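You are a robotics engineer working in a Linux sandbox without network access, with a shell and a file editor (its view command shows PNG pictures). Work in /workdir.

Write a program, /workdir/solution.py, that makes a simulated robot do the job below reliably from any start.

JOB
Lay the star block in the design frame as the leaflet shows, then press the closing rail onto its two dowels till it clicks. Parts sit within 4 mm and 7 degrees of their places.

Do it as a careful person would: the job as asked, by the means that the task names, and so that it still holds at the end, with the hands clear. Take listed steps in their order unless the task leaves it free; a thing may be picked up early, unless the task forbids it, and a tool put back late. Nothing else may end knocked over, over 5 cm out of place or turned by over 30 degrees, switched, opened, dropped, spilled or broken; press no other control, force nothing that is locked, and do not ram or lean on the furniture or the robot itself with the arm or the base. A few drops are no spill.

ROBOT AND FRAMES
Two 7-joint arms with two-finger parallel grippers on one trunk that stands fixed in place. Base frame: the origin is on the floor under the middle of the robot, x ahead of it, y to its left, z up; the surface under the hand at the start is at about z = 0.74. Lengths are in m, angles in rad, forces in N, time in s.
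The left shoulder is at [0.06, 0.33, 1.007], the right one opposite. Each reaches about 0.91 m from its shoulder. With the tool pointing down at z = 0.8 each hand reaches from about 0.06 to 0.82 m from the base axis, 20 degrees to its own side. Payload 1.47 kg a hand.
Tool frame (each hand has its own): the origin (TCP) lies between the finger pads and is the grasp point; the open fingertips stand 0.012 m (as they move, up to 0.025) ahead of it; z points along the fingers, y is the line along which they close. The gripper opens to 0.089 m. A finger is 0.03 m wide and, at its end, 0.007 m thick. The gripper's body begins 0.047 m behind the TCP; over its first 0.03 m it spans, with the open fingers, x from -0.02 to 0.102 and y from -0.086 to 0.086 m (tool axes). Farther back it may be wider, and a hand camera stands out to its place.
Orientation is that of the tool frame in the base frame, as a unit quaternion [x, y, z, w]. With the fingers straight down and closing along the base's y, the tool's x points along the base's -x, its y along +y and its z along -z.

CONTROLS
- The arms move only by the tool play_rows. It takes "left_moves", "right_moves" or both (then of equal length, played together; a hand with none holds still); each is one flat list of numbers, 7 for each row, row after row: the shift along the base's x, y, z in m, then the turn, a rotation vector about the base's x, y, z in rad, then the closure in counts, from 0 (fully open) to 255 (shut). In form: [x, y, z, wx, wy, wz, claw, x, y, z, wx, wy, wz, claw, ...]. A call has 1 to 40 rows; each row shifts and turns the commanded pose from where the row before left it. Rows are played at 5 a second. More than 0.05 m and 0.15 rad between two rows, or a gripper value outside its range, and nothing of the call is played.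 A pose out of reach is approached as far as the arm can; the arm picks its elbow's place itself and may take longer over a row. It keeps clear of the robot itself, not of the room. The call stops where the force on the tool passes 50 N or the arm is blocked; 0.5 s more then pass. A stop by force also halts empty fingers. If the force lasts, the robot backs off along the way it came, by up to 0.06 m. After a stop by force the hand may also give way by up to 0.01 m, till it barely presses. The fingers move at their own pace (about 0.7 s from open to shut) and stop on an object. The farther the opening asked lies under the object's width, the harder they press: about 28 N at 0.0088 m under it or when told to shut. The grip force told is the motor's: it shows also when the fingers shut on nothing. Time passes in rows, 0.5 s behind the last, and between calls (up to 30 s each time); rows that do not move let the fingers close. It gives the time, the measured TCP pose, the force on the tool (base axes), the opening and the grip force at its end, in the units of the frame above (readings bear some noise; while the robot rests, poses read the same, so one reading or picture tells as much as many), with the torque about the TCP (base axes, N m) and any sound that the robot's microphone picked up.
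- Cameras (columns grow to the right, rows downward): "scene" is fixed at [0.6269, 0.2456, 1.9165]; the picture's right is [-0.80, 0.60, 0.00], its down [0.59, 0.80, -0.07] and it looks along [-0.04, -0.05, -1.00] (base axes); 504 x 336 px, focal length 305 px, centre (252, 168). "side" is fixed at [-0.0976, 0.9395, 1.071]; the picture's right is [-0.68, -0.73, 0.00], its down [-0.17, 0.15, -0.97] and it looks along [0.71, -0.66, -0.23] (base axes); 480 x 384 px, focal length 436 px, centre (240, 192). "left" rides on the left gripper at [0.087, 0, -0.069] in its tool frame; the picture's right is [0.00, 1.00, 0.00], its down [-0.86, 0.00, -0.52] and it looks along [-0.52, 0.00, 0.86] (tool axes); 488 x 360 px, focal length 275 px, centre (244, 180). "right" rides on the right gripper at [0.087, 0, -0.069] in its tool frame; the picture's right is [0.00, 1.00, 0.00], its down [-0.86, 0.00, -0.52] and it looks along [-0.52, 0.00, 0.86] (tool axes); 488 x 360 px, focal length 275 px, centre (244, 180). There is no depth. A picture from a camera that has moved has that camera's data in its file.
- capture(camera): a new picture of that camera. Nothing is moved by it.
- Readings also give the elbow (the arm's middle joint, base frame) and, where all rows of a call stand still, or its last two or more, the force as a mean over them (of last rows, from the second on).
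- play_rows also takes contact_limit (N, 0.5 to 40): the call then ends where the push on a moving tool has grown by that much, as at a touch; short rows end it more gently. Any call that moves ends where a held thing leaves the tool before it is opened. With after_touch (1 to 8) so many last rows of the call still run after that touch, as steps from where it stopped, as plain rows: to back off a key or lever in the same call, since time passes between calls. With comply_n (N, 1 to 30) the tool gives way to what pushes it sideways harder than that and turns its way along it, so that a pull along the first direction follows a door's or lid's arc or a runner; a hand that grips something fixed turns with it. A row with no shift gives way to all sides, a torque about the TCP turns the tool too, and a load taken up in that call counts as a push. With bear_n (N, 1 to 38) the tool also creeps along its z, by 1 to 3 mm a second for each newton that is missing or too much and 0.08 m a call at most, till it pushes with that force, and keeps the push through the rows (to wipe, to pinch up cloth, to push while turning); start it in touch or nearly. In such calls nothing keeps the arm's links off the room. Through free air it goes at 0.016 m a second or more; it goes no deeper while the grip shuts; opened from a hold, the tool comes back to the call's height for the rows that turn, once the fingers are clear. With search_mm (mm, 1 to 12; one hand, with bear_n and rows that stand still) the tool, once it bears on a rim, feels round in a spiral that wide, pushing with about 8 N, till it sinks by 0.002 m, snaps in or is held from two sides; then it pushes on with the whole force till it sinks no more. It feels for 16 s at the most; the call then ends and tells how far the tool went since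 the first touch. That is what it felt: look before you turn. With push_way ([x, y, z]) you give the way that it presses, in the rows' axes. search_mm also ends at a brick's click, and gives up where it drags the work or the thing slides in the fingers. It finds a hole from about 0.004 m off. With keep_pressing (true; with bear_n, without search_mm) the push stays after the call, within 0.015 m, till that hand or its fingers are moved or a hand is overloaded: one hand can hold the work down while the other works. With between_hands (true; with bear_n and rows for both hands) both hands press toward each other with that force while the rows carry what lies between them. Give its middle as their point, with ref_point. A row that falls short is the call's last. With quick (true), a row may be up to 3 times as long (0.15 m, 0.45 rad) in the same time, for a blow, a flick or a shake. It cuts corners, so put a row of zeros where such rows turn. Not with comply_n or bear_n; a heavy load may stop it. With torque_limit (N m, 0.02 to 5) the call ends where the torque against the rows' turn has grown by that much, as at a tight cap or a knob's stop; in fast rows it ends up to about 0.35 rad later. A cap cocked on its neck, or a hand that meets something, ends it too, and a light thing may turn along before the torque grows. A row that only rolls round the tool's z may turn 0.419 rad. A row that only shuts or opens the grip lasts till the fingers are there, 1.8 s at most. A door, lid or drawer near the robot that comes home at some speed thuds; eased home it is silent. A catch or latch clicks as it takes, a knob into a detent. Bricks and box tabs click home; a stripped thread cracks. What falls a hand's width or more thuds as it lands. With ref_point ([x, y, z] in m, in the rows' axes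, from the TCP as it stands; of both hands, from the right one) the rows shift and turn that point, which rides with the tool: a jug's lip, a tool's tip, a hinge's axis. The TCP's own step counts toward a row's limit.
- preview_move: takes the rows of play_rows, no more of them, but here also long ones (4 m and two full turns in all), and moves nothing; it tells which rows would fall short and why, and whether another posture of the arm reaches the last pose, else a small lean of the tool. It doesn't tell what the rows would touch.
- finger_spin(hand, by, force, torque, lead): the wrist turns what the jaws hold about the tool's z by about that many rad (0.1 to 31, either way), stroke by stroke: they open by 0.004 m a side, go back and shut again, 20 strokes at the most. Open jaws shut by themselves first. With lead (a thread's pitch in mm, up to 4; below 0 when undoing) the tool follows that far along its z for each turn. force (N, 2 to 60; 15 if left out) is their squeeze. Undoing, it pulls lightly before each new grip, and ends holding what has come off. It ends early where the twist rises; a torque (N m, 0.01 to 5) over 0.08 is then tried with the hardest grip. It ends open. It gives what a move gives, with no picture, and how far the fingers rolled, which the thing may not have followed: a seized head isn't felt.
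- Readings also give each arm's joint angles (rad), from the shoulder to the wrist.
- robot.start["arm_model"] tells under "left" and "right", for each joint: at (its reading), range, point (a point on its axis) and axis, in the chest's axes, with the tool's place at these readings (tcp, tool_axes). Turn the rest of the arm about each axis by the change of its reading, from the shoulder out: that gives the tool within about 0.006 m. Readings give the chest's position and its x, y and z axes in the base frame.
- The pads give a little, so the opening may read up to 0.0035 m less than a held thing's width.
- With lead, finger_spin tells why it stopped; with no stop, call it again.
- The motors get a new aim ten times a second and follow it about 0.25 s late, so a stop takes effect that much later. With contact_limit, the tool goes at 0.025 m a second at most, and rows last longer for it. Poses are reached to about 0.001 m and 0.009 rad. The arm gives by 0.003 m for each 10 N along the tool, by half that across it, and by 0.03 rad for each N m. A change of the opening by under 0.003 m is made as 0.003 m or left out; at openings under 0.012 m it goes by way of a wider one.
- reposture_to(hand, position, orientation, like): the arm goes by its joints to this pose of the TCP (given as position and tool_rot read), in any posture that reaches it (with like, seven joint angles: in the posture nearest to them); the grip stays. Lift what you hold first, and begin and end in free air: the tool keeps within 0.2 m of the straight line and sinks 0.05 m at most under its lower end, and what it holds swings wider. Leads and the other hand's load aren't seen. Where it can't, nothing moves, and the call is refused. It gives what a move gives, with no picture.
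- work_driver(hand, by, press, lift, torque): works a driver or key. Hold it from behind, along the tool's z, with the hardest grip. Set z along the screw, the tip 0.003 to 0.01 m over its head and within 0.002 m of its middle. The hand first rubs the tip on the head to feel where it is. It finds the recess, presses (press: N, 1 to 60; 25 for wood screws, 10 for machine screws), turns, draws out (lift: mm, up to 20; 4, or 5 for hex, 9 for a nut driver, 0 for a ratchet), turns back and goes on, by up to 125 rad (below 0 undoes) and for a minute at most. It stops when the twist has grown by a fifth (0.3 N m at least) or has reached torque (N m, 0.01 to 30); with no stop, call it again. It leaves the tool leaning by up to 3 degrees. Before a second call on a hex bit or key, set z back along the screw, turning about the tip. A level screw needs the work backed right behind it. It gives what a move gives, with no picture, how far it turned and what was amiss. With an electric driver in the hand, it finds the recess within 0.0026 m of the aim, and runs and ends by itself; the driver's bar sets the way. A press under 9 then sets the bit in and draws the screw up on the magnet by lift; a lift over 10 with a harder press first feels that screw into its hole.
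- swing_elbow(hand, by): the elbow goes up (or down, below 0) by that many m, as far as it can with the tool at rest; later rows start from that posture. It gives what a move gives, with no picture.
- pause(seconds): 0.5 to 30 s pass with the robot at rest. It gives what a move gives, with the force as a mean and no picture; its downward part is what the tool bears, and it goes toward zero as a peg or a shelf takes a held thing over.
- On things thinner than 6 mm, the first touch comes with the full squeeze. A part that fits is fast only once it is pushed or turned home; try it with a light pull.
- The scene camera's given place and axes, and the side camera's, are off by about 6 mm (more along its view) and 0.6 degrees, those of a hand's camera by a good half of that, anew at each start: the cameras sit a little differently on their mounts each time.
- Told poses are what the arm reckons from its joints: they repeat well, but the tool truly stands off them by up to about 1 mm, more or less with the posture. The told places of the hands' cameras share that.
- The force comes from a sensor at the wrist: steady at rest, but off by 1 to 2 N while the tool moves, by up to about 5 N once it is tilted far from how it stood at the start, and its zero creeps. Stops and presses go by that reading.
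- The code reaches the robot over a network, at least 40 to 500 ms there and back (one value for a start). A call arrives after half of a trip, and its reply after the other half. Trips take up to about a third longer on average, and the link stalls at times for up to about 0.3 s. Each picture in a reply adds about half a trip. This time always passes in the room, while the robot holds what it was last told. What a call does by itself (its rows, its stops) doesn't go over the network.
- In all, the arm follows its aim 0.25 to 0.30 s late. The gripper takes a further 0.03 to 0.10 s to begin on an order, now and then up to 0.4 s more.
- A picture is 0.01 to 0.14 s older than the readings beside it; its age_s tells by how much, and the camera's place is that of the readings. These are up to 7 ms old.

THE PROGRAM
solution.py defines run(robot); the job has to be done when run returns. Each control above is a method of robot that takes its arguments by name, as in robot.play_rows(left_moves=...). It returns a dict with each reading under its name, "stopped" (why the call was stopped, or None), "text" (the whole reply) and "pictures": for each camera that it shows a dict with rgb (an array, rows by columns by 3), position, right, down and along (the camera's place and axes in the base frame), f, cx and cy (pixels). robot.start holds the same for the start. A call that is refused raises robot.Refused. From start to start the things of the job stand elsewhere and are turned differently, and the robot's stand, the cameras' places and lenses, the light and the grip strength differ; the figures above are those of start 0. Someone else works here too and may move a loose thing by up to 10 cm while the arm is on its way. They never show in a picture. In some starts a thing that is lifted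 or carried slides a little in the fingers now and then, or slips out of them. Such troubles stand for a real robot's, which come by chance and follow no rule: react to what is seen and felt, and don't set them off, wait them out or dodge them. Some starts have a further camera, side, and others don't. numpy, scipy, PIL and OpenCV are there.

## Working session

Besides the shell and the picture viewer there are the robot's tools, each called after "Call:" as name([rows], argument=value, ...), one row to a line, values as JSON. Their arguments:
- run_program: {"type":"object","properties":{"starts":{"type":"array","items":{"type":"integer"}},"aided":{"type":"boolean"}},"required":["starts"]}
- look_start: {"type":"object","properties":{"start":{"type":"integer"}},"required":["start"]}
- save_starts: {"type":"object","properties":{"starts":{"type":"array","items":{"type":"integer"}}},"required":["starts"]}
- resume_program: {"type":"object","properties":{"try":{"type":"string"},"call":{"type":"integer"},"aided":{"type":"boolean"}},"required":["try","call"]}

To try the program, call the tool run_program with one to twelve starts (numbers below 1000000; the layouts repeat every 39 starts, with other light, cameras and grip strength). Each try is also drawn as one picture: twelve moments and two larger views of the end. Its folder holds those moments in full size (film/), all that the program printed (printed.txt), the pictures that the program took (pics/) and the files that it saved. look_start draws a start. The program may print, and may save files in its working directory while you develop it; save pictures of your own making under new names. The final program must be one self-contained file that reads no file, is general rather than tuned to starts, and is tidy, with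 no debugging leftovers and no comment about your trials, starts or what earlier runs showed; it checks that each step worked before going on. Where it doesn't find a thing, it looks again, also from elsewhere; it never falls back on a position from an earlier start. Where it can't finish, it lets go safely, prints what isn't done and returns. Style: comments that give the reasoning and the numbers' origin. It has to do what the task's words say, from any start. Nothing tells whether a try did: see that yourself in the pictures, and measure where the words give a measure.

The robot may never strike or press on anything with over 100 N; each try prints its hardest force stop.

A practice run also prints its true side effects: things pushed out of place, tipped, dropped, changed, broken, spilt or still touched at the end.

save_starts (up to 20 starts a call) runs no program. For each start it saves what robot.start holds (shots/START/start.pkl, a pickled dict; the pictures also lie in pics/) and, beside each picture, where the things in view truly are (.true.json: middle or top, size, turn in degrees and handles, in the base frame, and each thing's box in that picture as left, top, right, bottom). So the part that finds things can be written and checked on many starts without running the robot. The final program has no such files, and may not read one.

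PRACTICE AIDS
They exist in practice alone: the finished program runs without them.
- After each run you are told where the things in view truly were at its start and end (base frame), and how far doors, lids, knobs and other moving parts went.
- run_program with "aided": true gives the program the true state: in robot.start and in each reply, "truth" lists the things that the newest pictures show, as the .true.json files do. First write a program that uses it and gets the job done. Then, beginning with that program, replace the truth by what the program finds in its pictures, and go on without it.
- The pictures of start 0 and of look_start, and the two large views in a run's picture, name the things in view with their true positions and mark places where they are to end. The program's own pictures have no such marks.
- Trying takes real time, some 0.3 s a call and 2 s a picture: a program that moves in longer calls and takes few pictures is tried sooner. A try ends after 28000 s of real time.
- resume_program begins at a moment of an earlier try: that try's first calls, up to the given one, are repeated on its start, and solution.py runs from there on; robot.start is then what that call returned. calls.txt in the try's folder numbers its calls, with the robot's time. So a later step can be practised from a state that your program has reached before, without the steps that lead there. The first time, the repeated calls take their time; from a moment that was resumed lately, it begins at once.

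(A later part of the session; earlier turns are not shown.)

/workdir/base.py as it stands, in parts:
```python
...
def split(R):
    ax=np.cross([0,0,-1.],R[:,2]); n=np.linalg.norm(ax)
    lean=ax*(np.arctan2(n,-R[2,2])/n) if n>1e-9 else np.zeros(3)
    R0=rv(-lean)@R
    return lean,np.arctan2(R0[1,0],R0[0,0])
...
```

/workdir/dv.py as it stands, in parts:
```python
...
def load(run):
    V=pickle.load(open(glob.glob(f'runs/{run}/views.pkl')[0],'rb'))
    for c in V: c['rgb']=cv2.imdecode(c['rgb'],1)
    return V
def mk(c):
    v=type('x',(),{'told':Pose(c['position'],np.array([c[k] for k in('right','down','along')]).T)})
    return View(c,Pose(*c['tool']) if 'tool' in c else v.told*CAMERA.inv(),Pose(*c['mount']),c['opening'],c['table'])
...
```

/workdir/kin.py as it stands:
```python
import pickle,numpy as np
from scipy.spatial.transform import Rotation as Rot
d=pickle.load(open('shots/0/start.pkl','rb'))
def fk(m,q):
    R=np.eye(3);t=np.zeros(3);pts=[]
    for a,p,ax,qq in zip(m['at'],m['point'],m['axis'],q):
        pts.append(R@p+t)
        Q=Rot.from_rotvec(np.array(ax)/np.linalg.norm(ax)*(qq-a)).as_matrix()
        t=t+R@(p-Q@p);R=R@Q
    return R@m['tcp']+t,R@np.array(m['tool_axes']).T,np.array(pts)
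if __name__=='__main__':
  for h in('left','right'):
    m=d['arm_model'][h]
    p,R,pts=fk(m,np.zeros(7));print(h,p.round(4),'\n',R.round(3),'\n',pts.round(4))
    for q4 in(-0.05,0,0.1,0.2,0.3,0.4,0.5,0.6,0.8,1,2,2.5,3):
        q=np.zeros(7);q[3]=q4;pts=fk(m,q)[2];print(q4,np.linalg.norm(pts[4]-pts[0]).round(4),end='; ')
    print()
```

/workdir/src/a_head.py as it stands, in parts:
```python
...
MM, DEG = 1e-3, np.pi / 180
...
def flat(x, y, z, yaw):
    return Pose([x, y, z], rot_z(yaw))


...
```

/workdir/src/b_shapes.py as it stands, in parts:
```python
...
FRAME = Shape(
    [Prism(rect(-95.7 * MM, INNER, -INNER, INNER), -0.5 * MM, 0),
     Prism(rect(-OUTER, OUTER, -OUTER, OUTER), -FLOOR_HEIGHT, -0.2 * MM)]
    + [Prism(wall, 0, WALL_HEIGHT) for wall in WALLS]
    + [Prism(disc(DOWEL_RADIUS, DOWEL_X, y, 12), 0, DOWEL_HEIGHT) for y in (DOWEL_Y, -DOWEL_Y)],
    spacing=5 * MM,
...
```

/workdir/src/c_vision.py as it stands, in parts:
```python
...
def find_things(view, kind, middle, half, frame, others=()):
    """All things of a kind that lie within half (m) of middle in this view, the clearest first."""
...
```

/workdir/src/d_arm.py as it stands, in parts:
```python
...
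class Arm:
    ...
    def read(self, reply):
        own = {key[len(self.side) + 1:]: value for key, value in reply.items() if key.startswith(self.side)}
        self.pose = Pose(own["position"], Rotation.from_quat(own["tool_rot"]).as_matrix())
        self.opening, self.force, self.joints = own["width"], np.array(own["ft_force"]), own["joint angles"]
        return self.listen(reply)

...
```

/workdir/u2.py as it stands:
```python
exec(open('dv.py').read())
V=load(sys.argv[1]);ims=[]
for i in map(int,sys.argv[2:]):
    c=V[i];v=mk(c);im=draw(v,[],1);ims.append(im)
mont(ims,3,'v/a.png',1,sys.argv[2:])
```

```bash
cd /workdir && for f in runs/01[5-7]_*; do echo -n "${f#runs/} "; awk '/PRESS/{printf " | P"} /SOUND/{printf " [%s %s]",$4,$5; printf " last=%s",last} /press F/{s=$0; sub(/.*press F \[/,"",s); sub(/\].*/,"",s); n=split(s,a," "); last=a[3]; z=$NF} END{print ""}' $f/log.txt; done | cut -c1-170; awk '/PRESS/{f=1} f' runs/017_start61/log.txt | grep -v "fit\|CHECK\|find_" | head -60 | cut -c1-120
```

```text
015_start0  | P [snap ] last=12.5
015_start16  [snap ] last=
015_start17  | P [snap ] last=17.8
015_start18  | P [snap ] last=18.
015_start30  | P [snap ] last=18.2
015_start5  | P [snap ] last=14.4
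016_start41  | P [snap ] last=16.5
016_start42  | P [snap ] last=10.6
016_start43  | P [snap ] last=7.8
016_start45  | P [snap ] last=20.2
016_start46  | P [snap ] last=20.2
016_start48  [snap ] last=
016_start49  | P [snap ] last=13.8
016_start50  | P [snap ] last=12.4
016_start52  [snap ] last=
016_start54  | P [snap ] last=20.1
016_start58  | P [snap ] last=9.3
016_start59  | P [snap ] last=16.8
017_start60  | P | P | P | P | P | P [snap ] last=43.2
017_start61  | P | P | P | P [snap ] last=11.8
017_start62  | P [snap ] last=12.9
017_start63  | P
017_start64  | P | P | P [snap ] last=23.
017_start65  | P | P | P | P | P | P | P | P | P | P | P | P | P | P | P | P | P | P [snap ] last=23.4
017_start66  | P [snap ] last=12.1
017_start67  [thud ] last=
017_start68  | P [snap ] last=22.1
017_start70  | P [snap ] last=11.3
017_start71  [snap ] last=
017_start72  [snap ] last=
 519.8 PRESS
 522.1   move left [503.1  21.1 839.5] y-91.9 t0.0 err [-0.2  0.6  0.2] 0.4 w 0.0
 523.3   move left [503.1  21.1 811.5] y-91.9 t0.0 err [-0.1 -0.7  0.2] 0.6 w 0.0
 525.2   feel TOUCH [-0.1 -0.9  9.2] F [-0.3  0.2  1.1] w 0.0
 527.7   press F [-1.3  1.4  7.3] [503.2  20.1 804.4]
 529.0   press F [-2.6  1.2 10.9] [503.3  20.1 804.2]
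 530.2   press F [-4.   2.7 15. ] [503.7  19.9 804.2]
 531.5   press F [-3.   2.6 16.4] [503.6  19.9 804.2]
 532.7   press F [-2.6  2.7 19.2] [503.6  19.9 804.2]
 533.9   press F [-3.6  4.1 23.2] [503.6  19.8 804.1]
 535.1   press F [-3.6  3.3 26.1] [503.5  19.8 804.1]
 536.4   press F [-5.1  4.3 29.8] [503.5  19.8 804. ]
 537.6   press F [-4.5  4.9 33. ] [503.5  19.7 804. ]
 538.8   press F [-4.7  4.  35.6] [503.4  19.8 803.9]
 540.0   press F [-4.3  4.2 38.7] [503.3  19.7 803.9]
 541.3   press F [-4.3  3.3 41.5] [503.3  19.8 803.9]
 542.5   press F [-5.5  4.5 45.4] [503.3  19.7 803.9]
 545.1   move left [503.1  21.1 889.5] y-91.9 t0.0 err [-0.4  0.4  0.7] 0.3 w 0.0
 545.1 SETBACK the rail has not clicked
 545.1 FREE
 545.1 INSPECT
 548.0   move left [579.2  34.4 923.7] y-29.7 t20.0 err [-0.1 -0.6 -0.4] 0.2 w 88.8
 548.0   look 112 left
 548.0 PRESS
 553.2   move left [505.9 106.1 839.5] y-91.9 t0.0 err [ 0.5 -0.2  0.5] 0.4 w 0.0
 554.4   move left [505.9 106.1 811.5] y-91.9 t0.0 err [-0.   0.1 -0.5] 0.3 w 0.0
 555.8   feel TOUCH [ 0.2 -0.1 12.7] F [-0.6  0.5  1. ] w 0.0
 558.2   press F [-3.7  2.8  9.2] [506.1 105.9 807.7]
 559.4   press F [-2.6  2.1 10.7] [506.  105.8 807.7]
 560.7   press F [-4.1  3.5 14.8] [505.8 105.7 807.5]
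 561.9   press F [-4.   2.5 18.1] [505.7 105.7 807.5]
 563.1   press F [-3.9  2.5 21.3] [505.6 105.7 807.4]
 564.3   press F [-5.3  3.5 25.8] [505.6 105.6 807.3]
 565.6   press F [-5.2  3.7 29.2] [505.6 105.6 807.3]
 566.8   press F [-5.1  2.9 32.5] [505.5 105.6 807.2]
 568.0   press F [-4.8  3.  36. ] [505.5 105.5 807.2]
 569.2   press F [-4.9  3.5 39.3] [505.4 105.5 807.1]
 570.4   press F [-4.6  3.8 43. ] [505.3 105.5 807.1]
 571.7   press F [-5.   2.6 46.2] [505.3 105.5 807.1]
 574.3   move left [505.9 106.1 889.5] y-91.9 t0.0 err [ 0.6 -0.4  0.5] 0.5 w 0.0
 574.3 SETBACK the rail has not clicked
 574.3 FREE
 574.3 INSPECT
 577.1   move left [579.2  34.4 923.7] y-29.7 t20.0 err [ 0.3  0.5 -0.1] 0.1 w 88.8
 577.1   look 113 left
 577.1 PRESS
 577.1   park left  [-0.2  0.3  0.8  2.  -0.4  0.6  0.3]
 583.8   move left [ 330.  560. 1050.] y40.4 t0.0 err [-0.6  0.1 -1.3] 0.2 w 88.8
 589.0   move right [500.3 -63.8 839.5] y88.1 t0.0 err [-0.7 -0.6  1.7] 0.4 w 0.0
 590.2   move right [500.3 -63.8 811.5] y88.1 t0.0 err [ 0.2  0.1 -0.8] 0.4 w 0.0
 592.5   feel TOUCH [1.  0.7 6.1] F [-0.2 -0.2  1.1] w 0.0
 594.9   press F [-2.2 -0.8  7.3] [501.4 -63.4 801.1]
 596.1   press F [-2.6 -2.  10.7] [501.6 -63.3 800.7]
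 597.4   press F [-3.9 -2.7 13. ] [501.6 -63.3 800.7]
 598.6   press F [-4.4 -2.5 16. ] [501.6 -63.4 800.6]
 599.9   press F [-5.  -3.6 19.3] [501.5 -63.4 800.5]
 601.1   press F [-5.8 -3.3 22.4] [501.5 -63.5 800.4]
 602.4   press F [-4.9 -3.1 24.9] [501.5 -63.6 800.3]
 603.6   press F [-4.2 -2.8 27.1] [501.4 -63.6 800.3]
 604.8   press F [-5.  -2.4 30.3] [501.3 -63.6 800.2]
```

```bash
cd /workdir && for f in runs/0*/log.txt; do awk -v f=$f '/ PICK /{k=$3} /left the tool|slipped out|not where it should/&&/SETBACK/{printf "%s %s t=%s %s\n",substr(f,6,12),k,$1,$4" "$5" "$6}' $f; done | awk '{printf "%s %s %s; ",$1,$2,$3} END{print ""}'; grep -c PICK runs/01[5-7]*/log.txt | awk -F: '{s+=$2} END{print s" picks"}'; awk '/PICK rail/{f=1} f' runs/017_start63/log.txt | head -24 | cut -c1-150; head -c 600 runs/017_start63/calls.txt | head -5
```

```text
010_start1/l white t=266.8; 010_start1/l red t=751.1; 010_start1/l white t=802.0; 013_start0/l rail t=653.9; 013_start8/l blue t=341.7; 015_start16/ red t=286.4; 016_start49/ blue t=453.9; 017_start61/ rail t=485.2; 017_start62/ red t=412.0; 017_start63/ white t=282.6; 017_start63/ rail t=612.3; 017_start71/ blue t=368.0; 
455 picks
 598.7 PICK rail left cost 0.8 pitch 0 twist 67>-56 roll 0 [664.7 387.2 748. ] y75.6 t0.7 to [498.9  98.1 759.5] y-87.4 t0.0
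 601.6   move left [674.5 425.1 811.5] y75.6 t0.7 err [-0.4 -0.7  0.2] 0.4 w 35.6
 601.6   look 100 left
 601.6      fit_loose rail [664.8 387.7 749.4] y75.5 t0.5 sup 0.95 out 0.90 col 1.00 mark 0.80 share 1.00 n 75
 606.0   feel free [-0.3 -0.2 -0.1] F [-0.1 -0.5  0.2] w 35.6
 607.6   grip w 20.0 [ 0.  -0.5  0.4]
 609.1   move left [674.1 425.  825.9] y75.8 t0.0 err [-0.4  0.1 -0.5] 0.3 w 20.0
 609.1   look 101 left
 609.1      fit_held rail [663.5 387.5 792.9] y76.0 t0.4 sup 0.90 out 0.84 col 1.00 mark 0.80 share 0.72 n 37
 612.3   STOP stopped in row 8 (left hand): the held thing left the tool; the commanded pose is now the measured one [616.  302.7 825.9]
 612.3 SETBACK stopped in row 8 (left hand): the held thing left the tool; the commanded pose is now the measured one
 612.3 FREE
 615.8   move left [616.1 302.1 915.9] y21.0 t0.2 err [-0.5  0.9 -0.1] 0.0 w 6.0
 615.8   look 102 left
 615.8      find_things [blue [539.5 163.9 760.4] y2.5 t0.8 sup 0.83 out 1.00 col 0.96 mark 0.96 share 0.86 n 92]
 615.8      find_things [red [553.5 113.7 760.5] y179.9 t5.3 sup 0.75 out 1.00 col 0.99 mark 1.00 share 0.73 n 64, red [615.4 154.8 761.2] y90.1 t1.8 
 615.8      find_things [white [588.4 179.2 759.6] y-87.6 t1.3 sup 0.89 out 0.93 col 0.98 mark 1.00 share 0.72 n 67]
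 615.8      find_things [rail [616.  325.2 752.1] y48.3 t0.4 sup 0.96 out 0.95 col 0.98 mark 1.00 share 0.89 n 82]
 615.8 INSPECT
 620.9   move left [573.1 115.9 923.8] y-22.7 t20.0 err [ 0.2 -0.6  0. ] 0.3 w 88.9
 620.9   look 103 left
 620.9      fit frame [603.6 102.2 759.6] y2.8 t0.2 sup 0.76 out 0.00 col 0.00 mark 0.00 share 0.00 n 232
 620.9      fit blue [664.3 169.4 759.7] y2.8 t0.5 sup 0.96 out 1.00 col 0.93 mark 1.00 share 1.00 n 97
 620.9   CHECK 0 True [0.3 0.5 0. ] y0.1 t0.0
1 6.8 s play_rows
2 12.4 s play_rows
3 12.8 s capture
4 16.1 s play_rows
5 16.5 s capture
```

```bash
cd /workdir && grep -n "PICK rail" runs/017_start63/log.txt | cut -c1-150; python3 - <<'E'
exec(open('dv.py').read())
V=load('017_start63')
o=[]
for i,c in enumerate(V):
    if i<100 or not c['truth']: continue
    t=[t for t in c['truth'] if 'rail' in t['name']]
    if t: o.append('%d:%s%d'%(i,'H' if c['load']=='rail' else '',t[0]['tilt']))
print(*o)
E
awk '$1>615 && $1<700' runs/017_start63/log.txt | grep "rail\|look\|SETB\|SURV" | grep -v "find_things \[[bwy]" | cut -c1-140 | awk '/ look /{printf "[%s]",$3;next}{print}' | head -30
```

```text
562: 598.7 PICK rail left cost 0.8 pitch 0 twist 67>-56 roll 0 [664.7 387.2 748. ] y75.6 t0.7 to [498.9  98.1 759.5] y-87.4 t0.0
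1566:1471.6 PICK rail left cost 0.9 pitch 0 twist 44>-54 roll 0 [610.9 320.7 748. ] y48.2 t0.6 to [498.9  98.1 759.5] y-87.4 t0.0
2067:2064.5 PICK rail right cost 8.1 pitch 29 twist 43>42 roll -29 [475.3  97.2 741. ] y91.7 t0.3 to [410.  50. 740.] y92.6 t0.0
100:0 101:H1 102:180 103:180 104:180 105:180 106:180 107:180 108:180 109:180 110:180 111:180 112:180 113:180 114:180 115:180 116:180 117:180 118:180 119:180 120:180 121:180 122:180 123:180 124:180 125:180 126:180 127:180 128:180 129:180 130:180 131:180 132:180 133:180 134:180 135:180 136:180 137:180 138:180 139:180 140:180 141:180 142:180 143:180 144:180 145:180 146:180 147:180 148:180 149:180 150:180 151:180 152:180 153:180 154:180 155:180 156:180 157:180 158:180 159:180 160:180 161:180 162:180 163:180 164:180 165:180 166:180 167:180 168:180 169:180 170:180 171:180 172:180 173:180 174:180 175:180 176:180 177:180 178:180 179:180 180:180 181:180 182:180 183:180 184:180 185:180 186:180 187:180 188:180 189:180 190:180 191:180 192:180 193:180 194:180 195:180 196:180 197:H179 198:H180 199:H180 200:H179 201:H179 202:H179 203:H180 204:H179 205:H179 206:H179 207:180 208:90 209:90 210:90 211:90 212:90 213:90 214:90 215:90 216:90 217:90 218:90 219:90 220:90 221:90 222:90 223:90 224:90 225:90 226:90 227:90 228:90 229:90 230:90 231:90 232:90 233:90 234:90 235:90 236:90 237:90 238:90 239:90 240:90 241:90 242:90 243:90 244:90 245:90 246:90 247:90 248:90 249:90 250:90 251:90 252:90 253:90 254:90 255:90 256:H85 257:90 258:90 259:90 260:90 261:90 262:90 263:90 264:90 265:90 266:90 267:90 268:90 269:90 270:90 271:90 272:90 273:90 274:90 275:90 276:90 277:90 278:90 279:90 280:90 281:90 282:90 283:90 284:90 285:90 286:90 287:90 288:90 289:90 290:90 291:90 292:90 293:90 294:90 295:90 296:90 297:90 298:90 299:90 300:90 301:90 302:90 303:90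 304:90 305:90 306:90 307:90 308:90 309:90 310:90 311:90 312:90 313:90 314:90 315:90 316:90 317:90 318:90 319:90 320:90 321:90 322:90 323:90 324:90 325:90 326:90 327:90 328:90 329:90 330:90 331:90 332:90 333:90 334:90
[102] 615.8      find_things [rail [616.  325.2 752.1] y48.3 t0.4 sup 0.96 out 0.95 col 0.98 mark 1.00 share 0.89 n 82]
[103] 620.9 LAY 13 rail loose r
[104] 627.7 SETBACK no rail part is to be seen within reach
[105][106][107][108][109] 649.4      find_things [rail [615.9 320.8 745.9] y47.4 t0.6 sup 0.82 out 0.96 col 0.99 mark 1.00 share 0.78 n 77]
 649.4      find_things [rail [613.9 320.9 745.8] y47.7 t1.1 sup 0.91 out 0.91 col 0.99 mark 0.70 share 1.00 n 70]
 649.4 SURVEY frame [604.5 102.8 759.5] y2.6 t0.0 leaflet [755.1  92.6 740.5] y-3.4 t0.0 r
[110] 684.7 LAY 13 rail loose r
[111] 691.1 SETBACK no rail part is to be seen within reach
[112][113]
```

```bash
cd /workdir && python3 u2.py 017_start63 102 104 195 196 197 208 254 255 256
```

```text
(no output)
```

View /workdir/v/a.png

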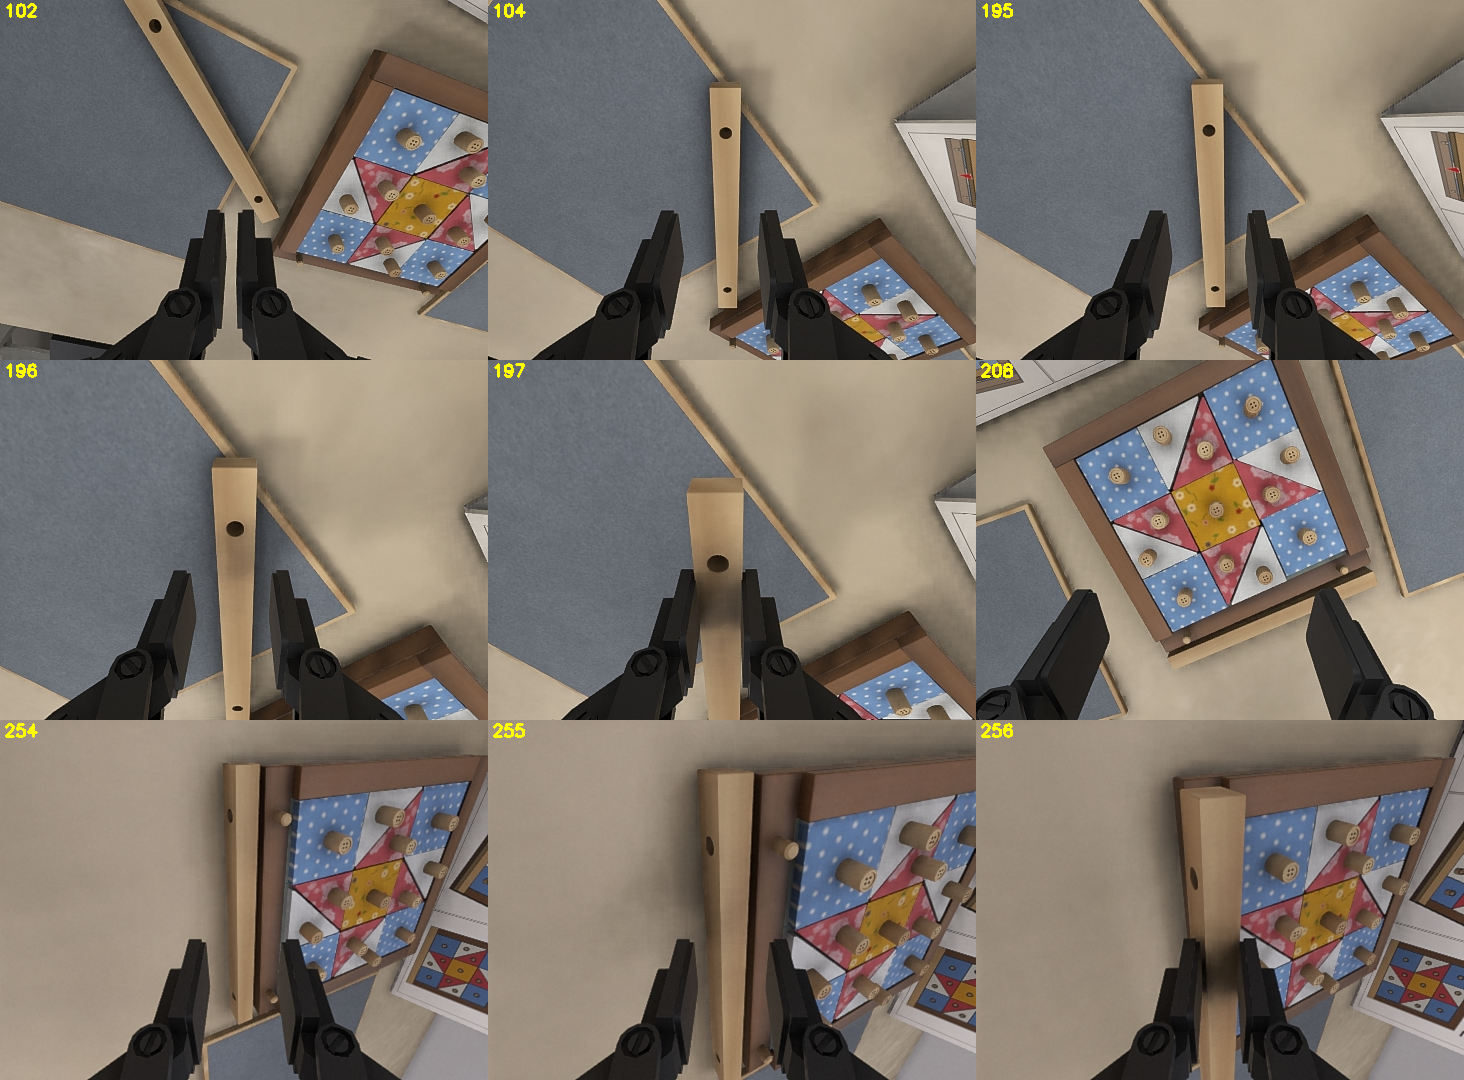

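```bash
cd /workdir && cat > x6.py <<'E'
exec(open('dv.py').read())
V=load('017_start63');F=flat(.6045,.1028,.7595,2.6*DEG)
_p=plausible
def plausible(f):
    print('  cand',f,_p(f));return _p(f)
for i in (104,111,195,208,254):
    v=mk(V[i]);print(i,[ (t['centre'],t['yaw']) for t in V[i]['truth'] if 'rail' in t['name']]);find_things(v,'rail',np.array([.616,.325,.75]) if i<200 else np.array([.475,.1,.74]),.14,F,[(FRAME,F)])
E
python3 x6.py
```

```text
104 [([0.613, 0.323, 0.756], 48.0)]
  cand rail [615.6 325.2 750.8] y48.5 t0.3 sup 0.90 out 0.83 col 0.99 mark 0.10 share 1.00 n 75 False
  cand rail [603.8 225.6 744.4] y4.5 t1.4 sup 0.55 out 0.00 col 0.82 mark 0.00 share 0.61 n 49 False
111 [([0.613, 0.323, 0.756], 48.0)]
  cand rail [615.4 325.2 750.9] y48.2 t0.0 sup 0.88 out 0.83 col 0.99 mark 0.10 share 1.00 n 75 False
195 [([0.613, 0.323, 0.756], 48.0)]
  cand rail [612.9 322.7 751.4] y48.2 t0.6 sup 0.88 out 0.84 col 0.98 mark 0.40 share 1.00 n 75 True
  cand rail [602.4 206.4 744.7] y-0.5 t0.0 sup 0.46 out 0.28 col 0.04 mark 0.10 share 0.04 n 26 False
208 [([0.474, 0.098, 0.75], -88.0)]
  cand rail [475.4  98.1 744.2] y92.5 t0.8 sup 0.80 out 1.00 col 1.00 mark 1.00 share 0.82 n 59 True
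  cand rail [473.8 171.9 746.2] y93.0 t1.5 sup 0.49 out 0.55 col 0.72 mark 0.71 share 0.99 n 74 False
  cand rail [470.9 225.4 744.9] y93.1 t1.5 sup 0.37 out 0.30 col 0.56 mark 0.00 share 0.88 n 68 False
254 [([0.474, 0.098, 0.75], -88.0)]
  cand rail [475.2  97.2 741.1] y91.8 t0.3 sup 0.58 out 0.86 col 1.00 mark 0.50 share 1.00 n 100 True
```

```bash
cd /workdir && python3 - <<'E'
from kin import *
np.set_printoptions(suppress=True,precision=3)
for h in('left','right'):
    m=d['arm_model'][h]
    for q in([-0.7,-0.35,0,2.1,0,1.35,0],[-0.7,-0.35,0,2.1,0,.3,0],[-0.7,-0.35,0,2.1,0,0,0],[-2.7,-0.5,1.5,1.8,-2.6,-1.4,2.6]):
        p,R,pts=fk(m,np.array(q));print(h,q,(p+d['chest position']).round(3),'z',R[:,2],'x',R[:,0],'elbow',pts[3]+d['chest position'])
E
grep -h -A1 "PICK rail" runs/01[5-7]*/log.txt | grep -c PICK; for f in runs/01[5-7]*/log.txt; do awk '/ PICK /{k=$3} /grip w/&&k=="rail"{printf "%s ",$4}' $f; done; echo; grep -h "  park " runs/01[5-7]*/log.txt | sed 's/.*\[//; s/\]//' | python3 -c "
import sys,numpy as np
np.set_printoptions(suppress=True,precision=2)
a=np.array([[float(x) for x in l.split()] for l in sys.stdin]);print(len(a));print(np.percentile(a,[0,1,5,50,95,99,100],axis=0))"
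```

```text
left [-0.7, -0.35, 0, 2.1, 0, 1.35, 0] [0.355 0.579 1.072] z [ 0.032  0.027 -0.999] x [0.764 0.644 0.042] elbow [0.021 0.297 1.3  ]
left [-0.7, -0.35, 0, 2.1, 0, 0.3, 0] [0.484 0.687 1.269] z [ 0.679  0.572 -0.461] x [0.353 0.297 0.887] elbow [0.021 0.297 1.3  ]
left [-0.7, -0.35, 0, 2.1, 0, 0, 0] [0.485 0.688 1.346] z [ 0.753  0.634 -0.178] x [0.136 0.115 0.984] elbow [0.021 0.297 1.3  ]
left [-2.7, -0.5, 1.5, 1.8, -2.6, -1.4, 2.6] [0.324 0.57  1.029] z [ 0.035 -0.006 -0.999] x [0.72  0.693 0.021] elbow [0.206 0.319 1.266]
right [-0.7, -0.35, 0, 2.1, 0, 1.35, 0] [ 0.355 -0.579  1.072] z [ 0.032 -0.027 -0.999] x [ 0.764 -0.644  0.042] elbow [ 0.021 -0.297  1.3  ]
right [-0.7, -0.35, 0, 2.1, 0, 0.3, 0] [ 0.484 -0.687  1.269] z [ 0.679 -0.572 -0.461] x [ 0.353 -0.297  0.887] elbow [ 0.021 -0.297  1.3  ]
right [-0.7, -0.35, 0, 2.1, 0, 0, 0] [ 0.485 -0.688  1.346] z [ 0.753 -0.634 -0.178] x [ 0.136 -0.115  0.984] elbow [ 0.021 -0.297  1.3  ]
right [-2.7, -0.5, 1.5, 1.8, -2.6, -1.4, 2.6] [ 0.324 -0.571  1.029] z [ 0.034  0.006 -0.999] x [ 0.72  -0.694  0.021] elbow [ 0.207 -0.319  1.266]
39
22.1 19.9 20.0 19.9 19.9 21.6 20.0 19.9 19.9 20.0 20.1 20.0 20.1 20.0 19.9 20.1 20.1 20.1 20.5 20.0 20.0 20.0 20.0 20.0 20.0 20.0 20.1 20.0 20.0 17.9 19.9 19.9 20.1 19.9 19.9 19.9 20.0 19.9 
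379
[[-2.7  -1.6  -2.    0.8  -3.   -1.7  -2.7 ]
 [-1.94 -0.94 -1.9   0.9  -1.32  0.13 -2.5 ]
 [-1.2  -0.6  -1.    1.   -0.8   0.5  -2.4 ]
 [ 0.3   0.3   0.3   1.9  -0.1   0.8   0.  ]
 [ 1.4   0.9   1.41  2.3   0.5   1.4   1.2 ]
 [ 2.7   1.1   2.32  2.5   0.82  1.6   2.62]
 [ 3.    1.3   2.6   2.6   1.1   1.7   2.8 ]]
```

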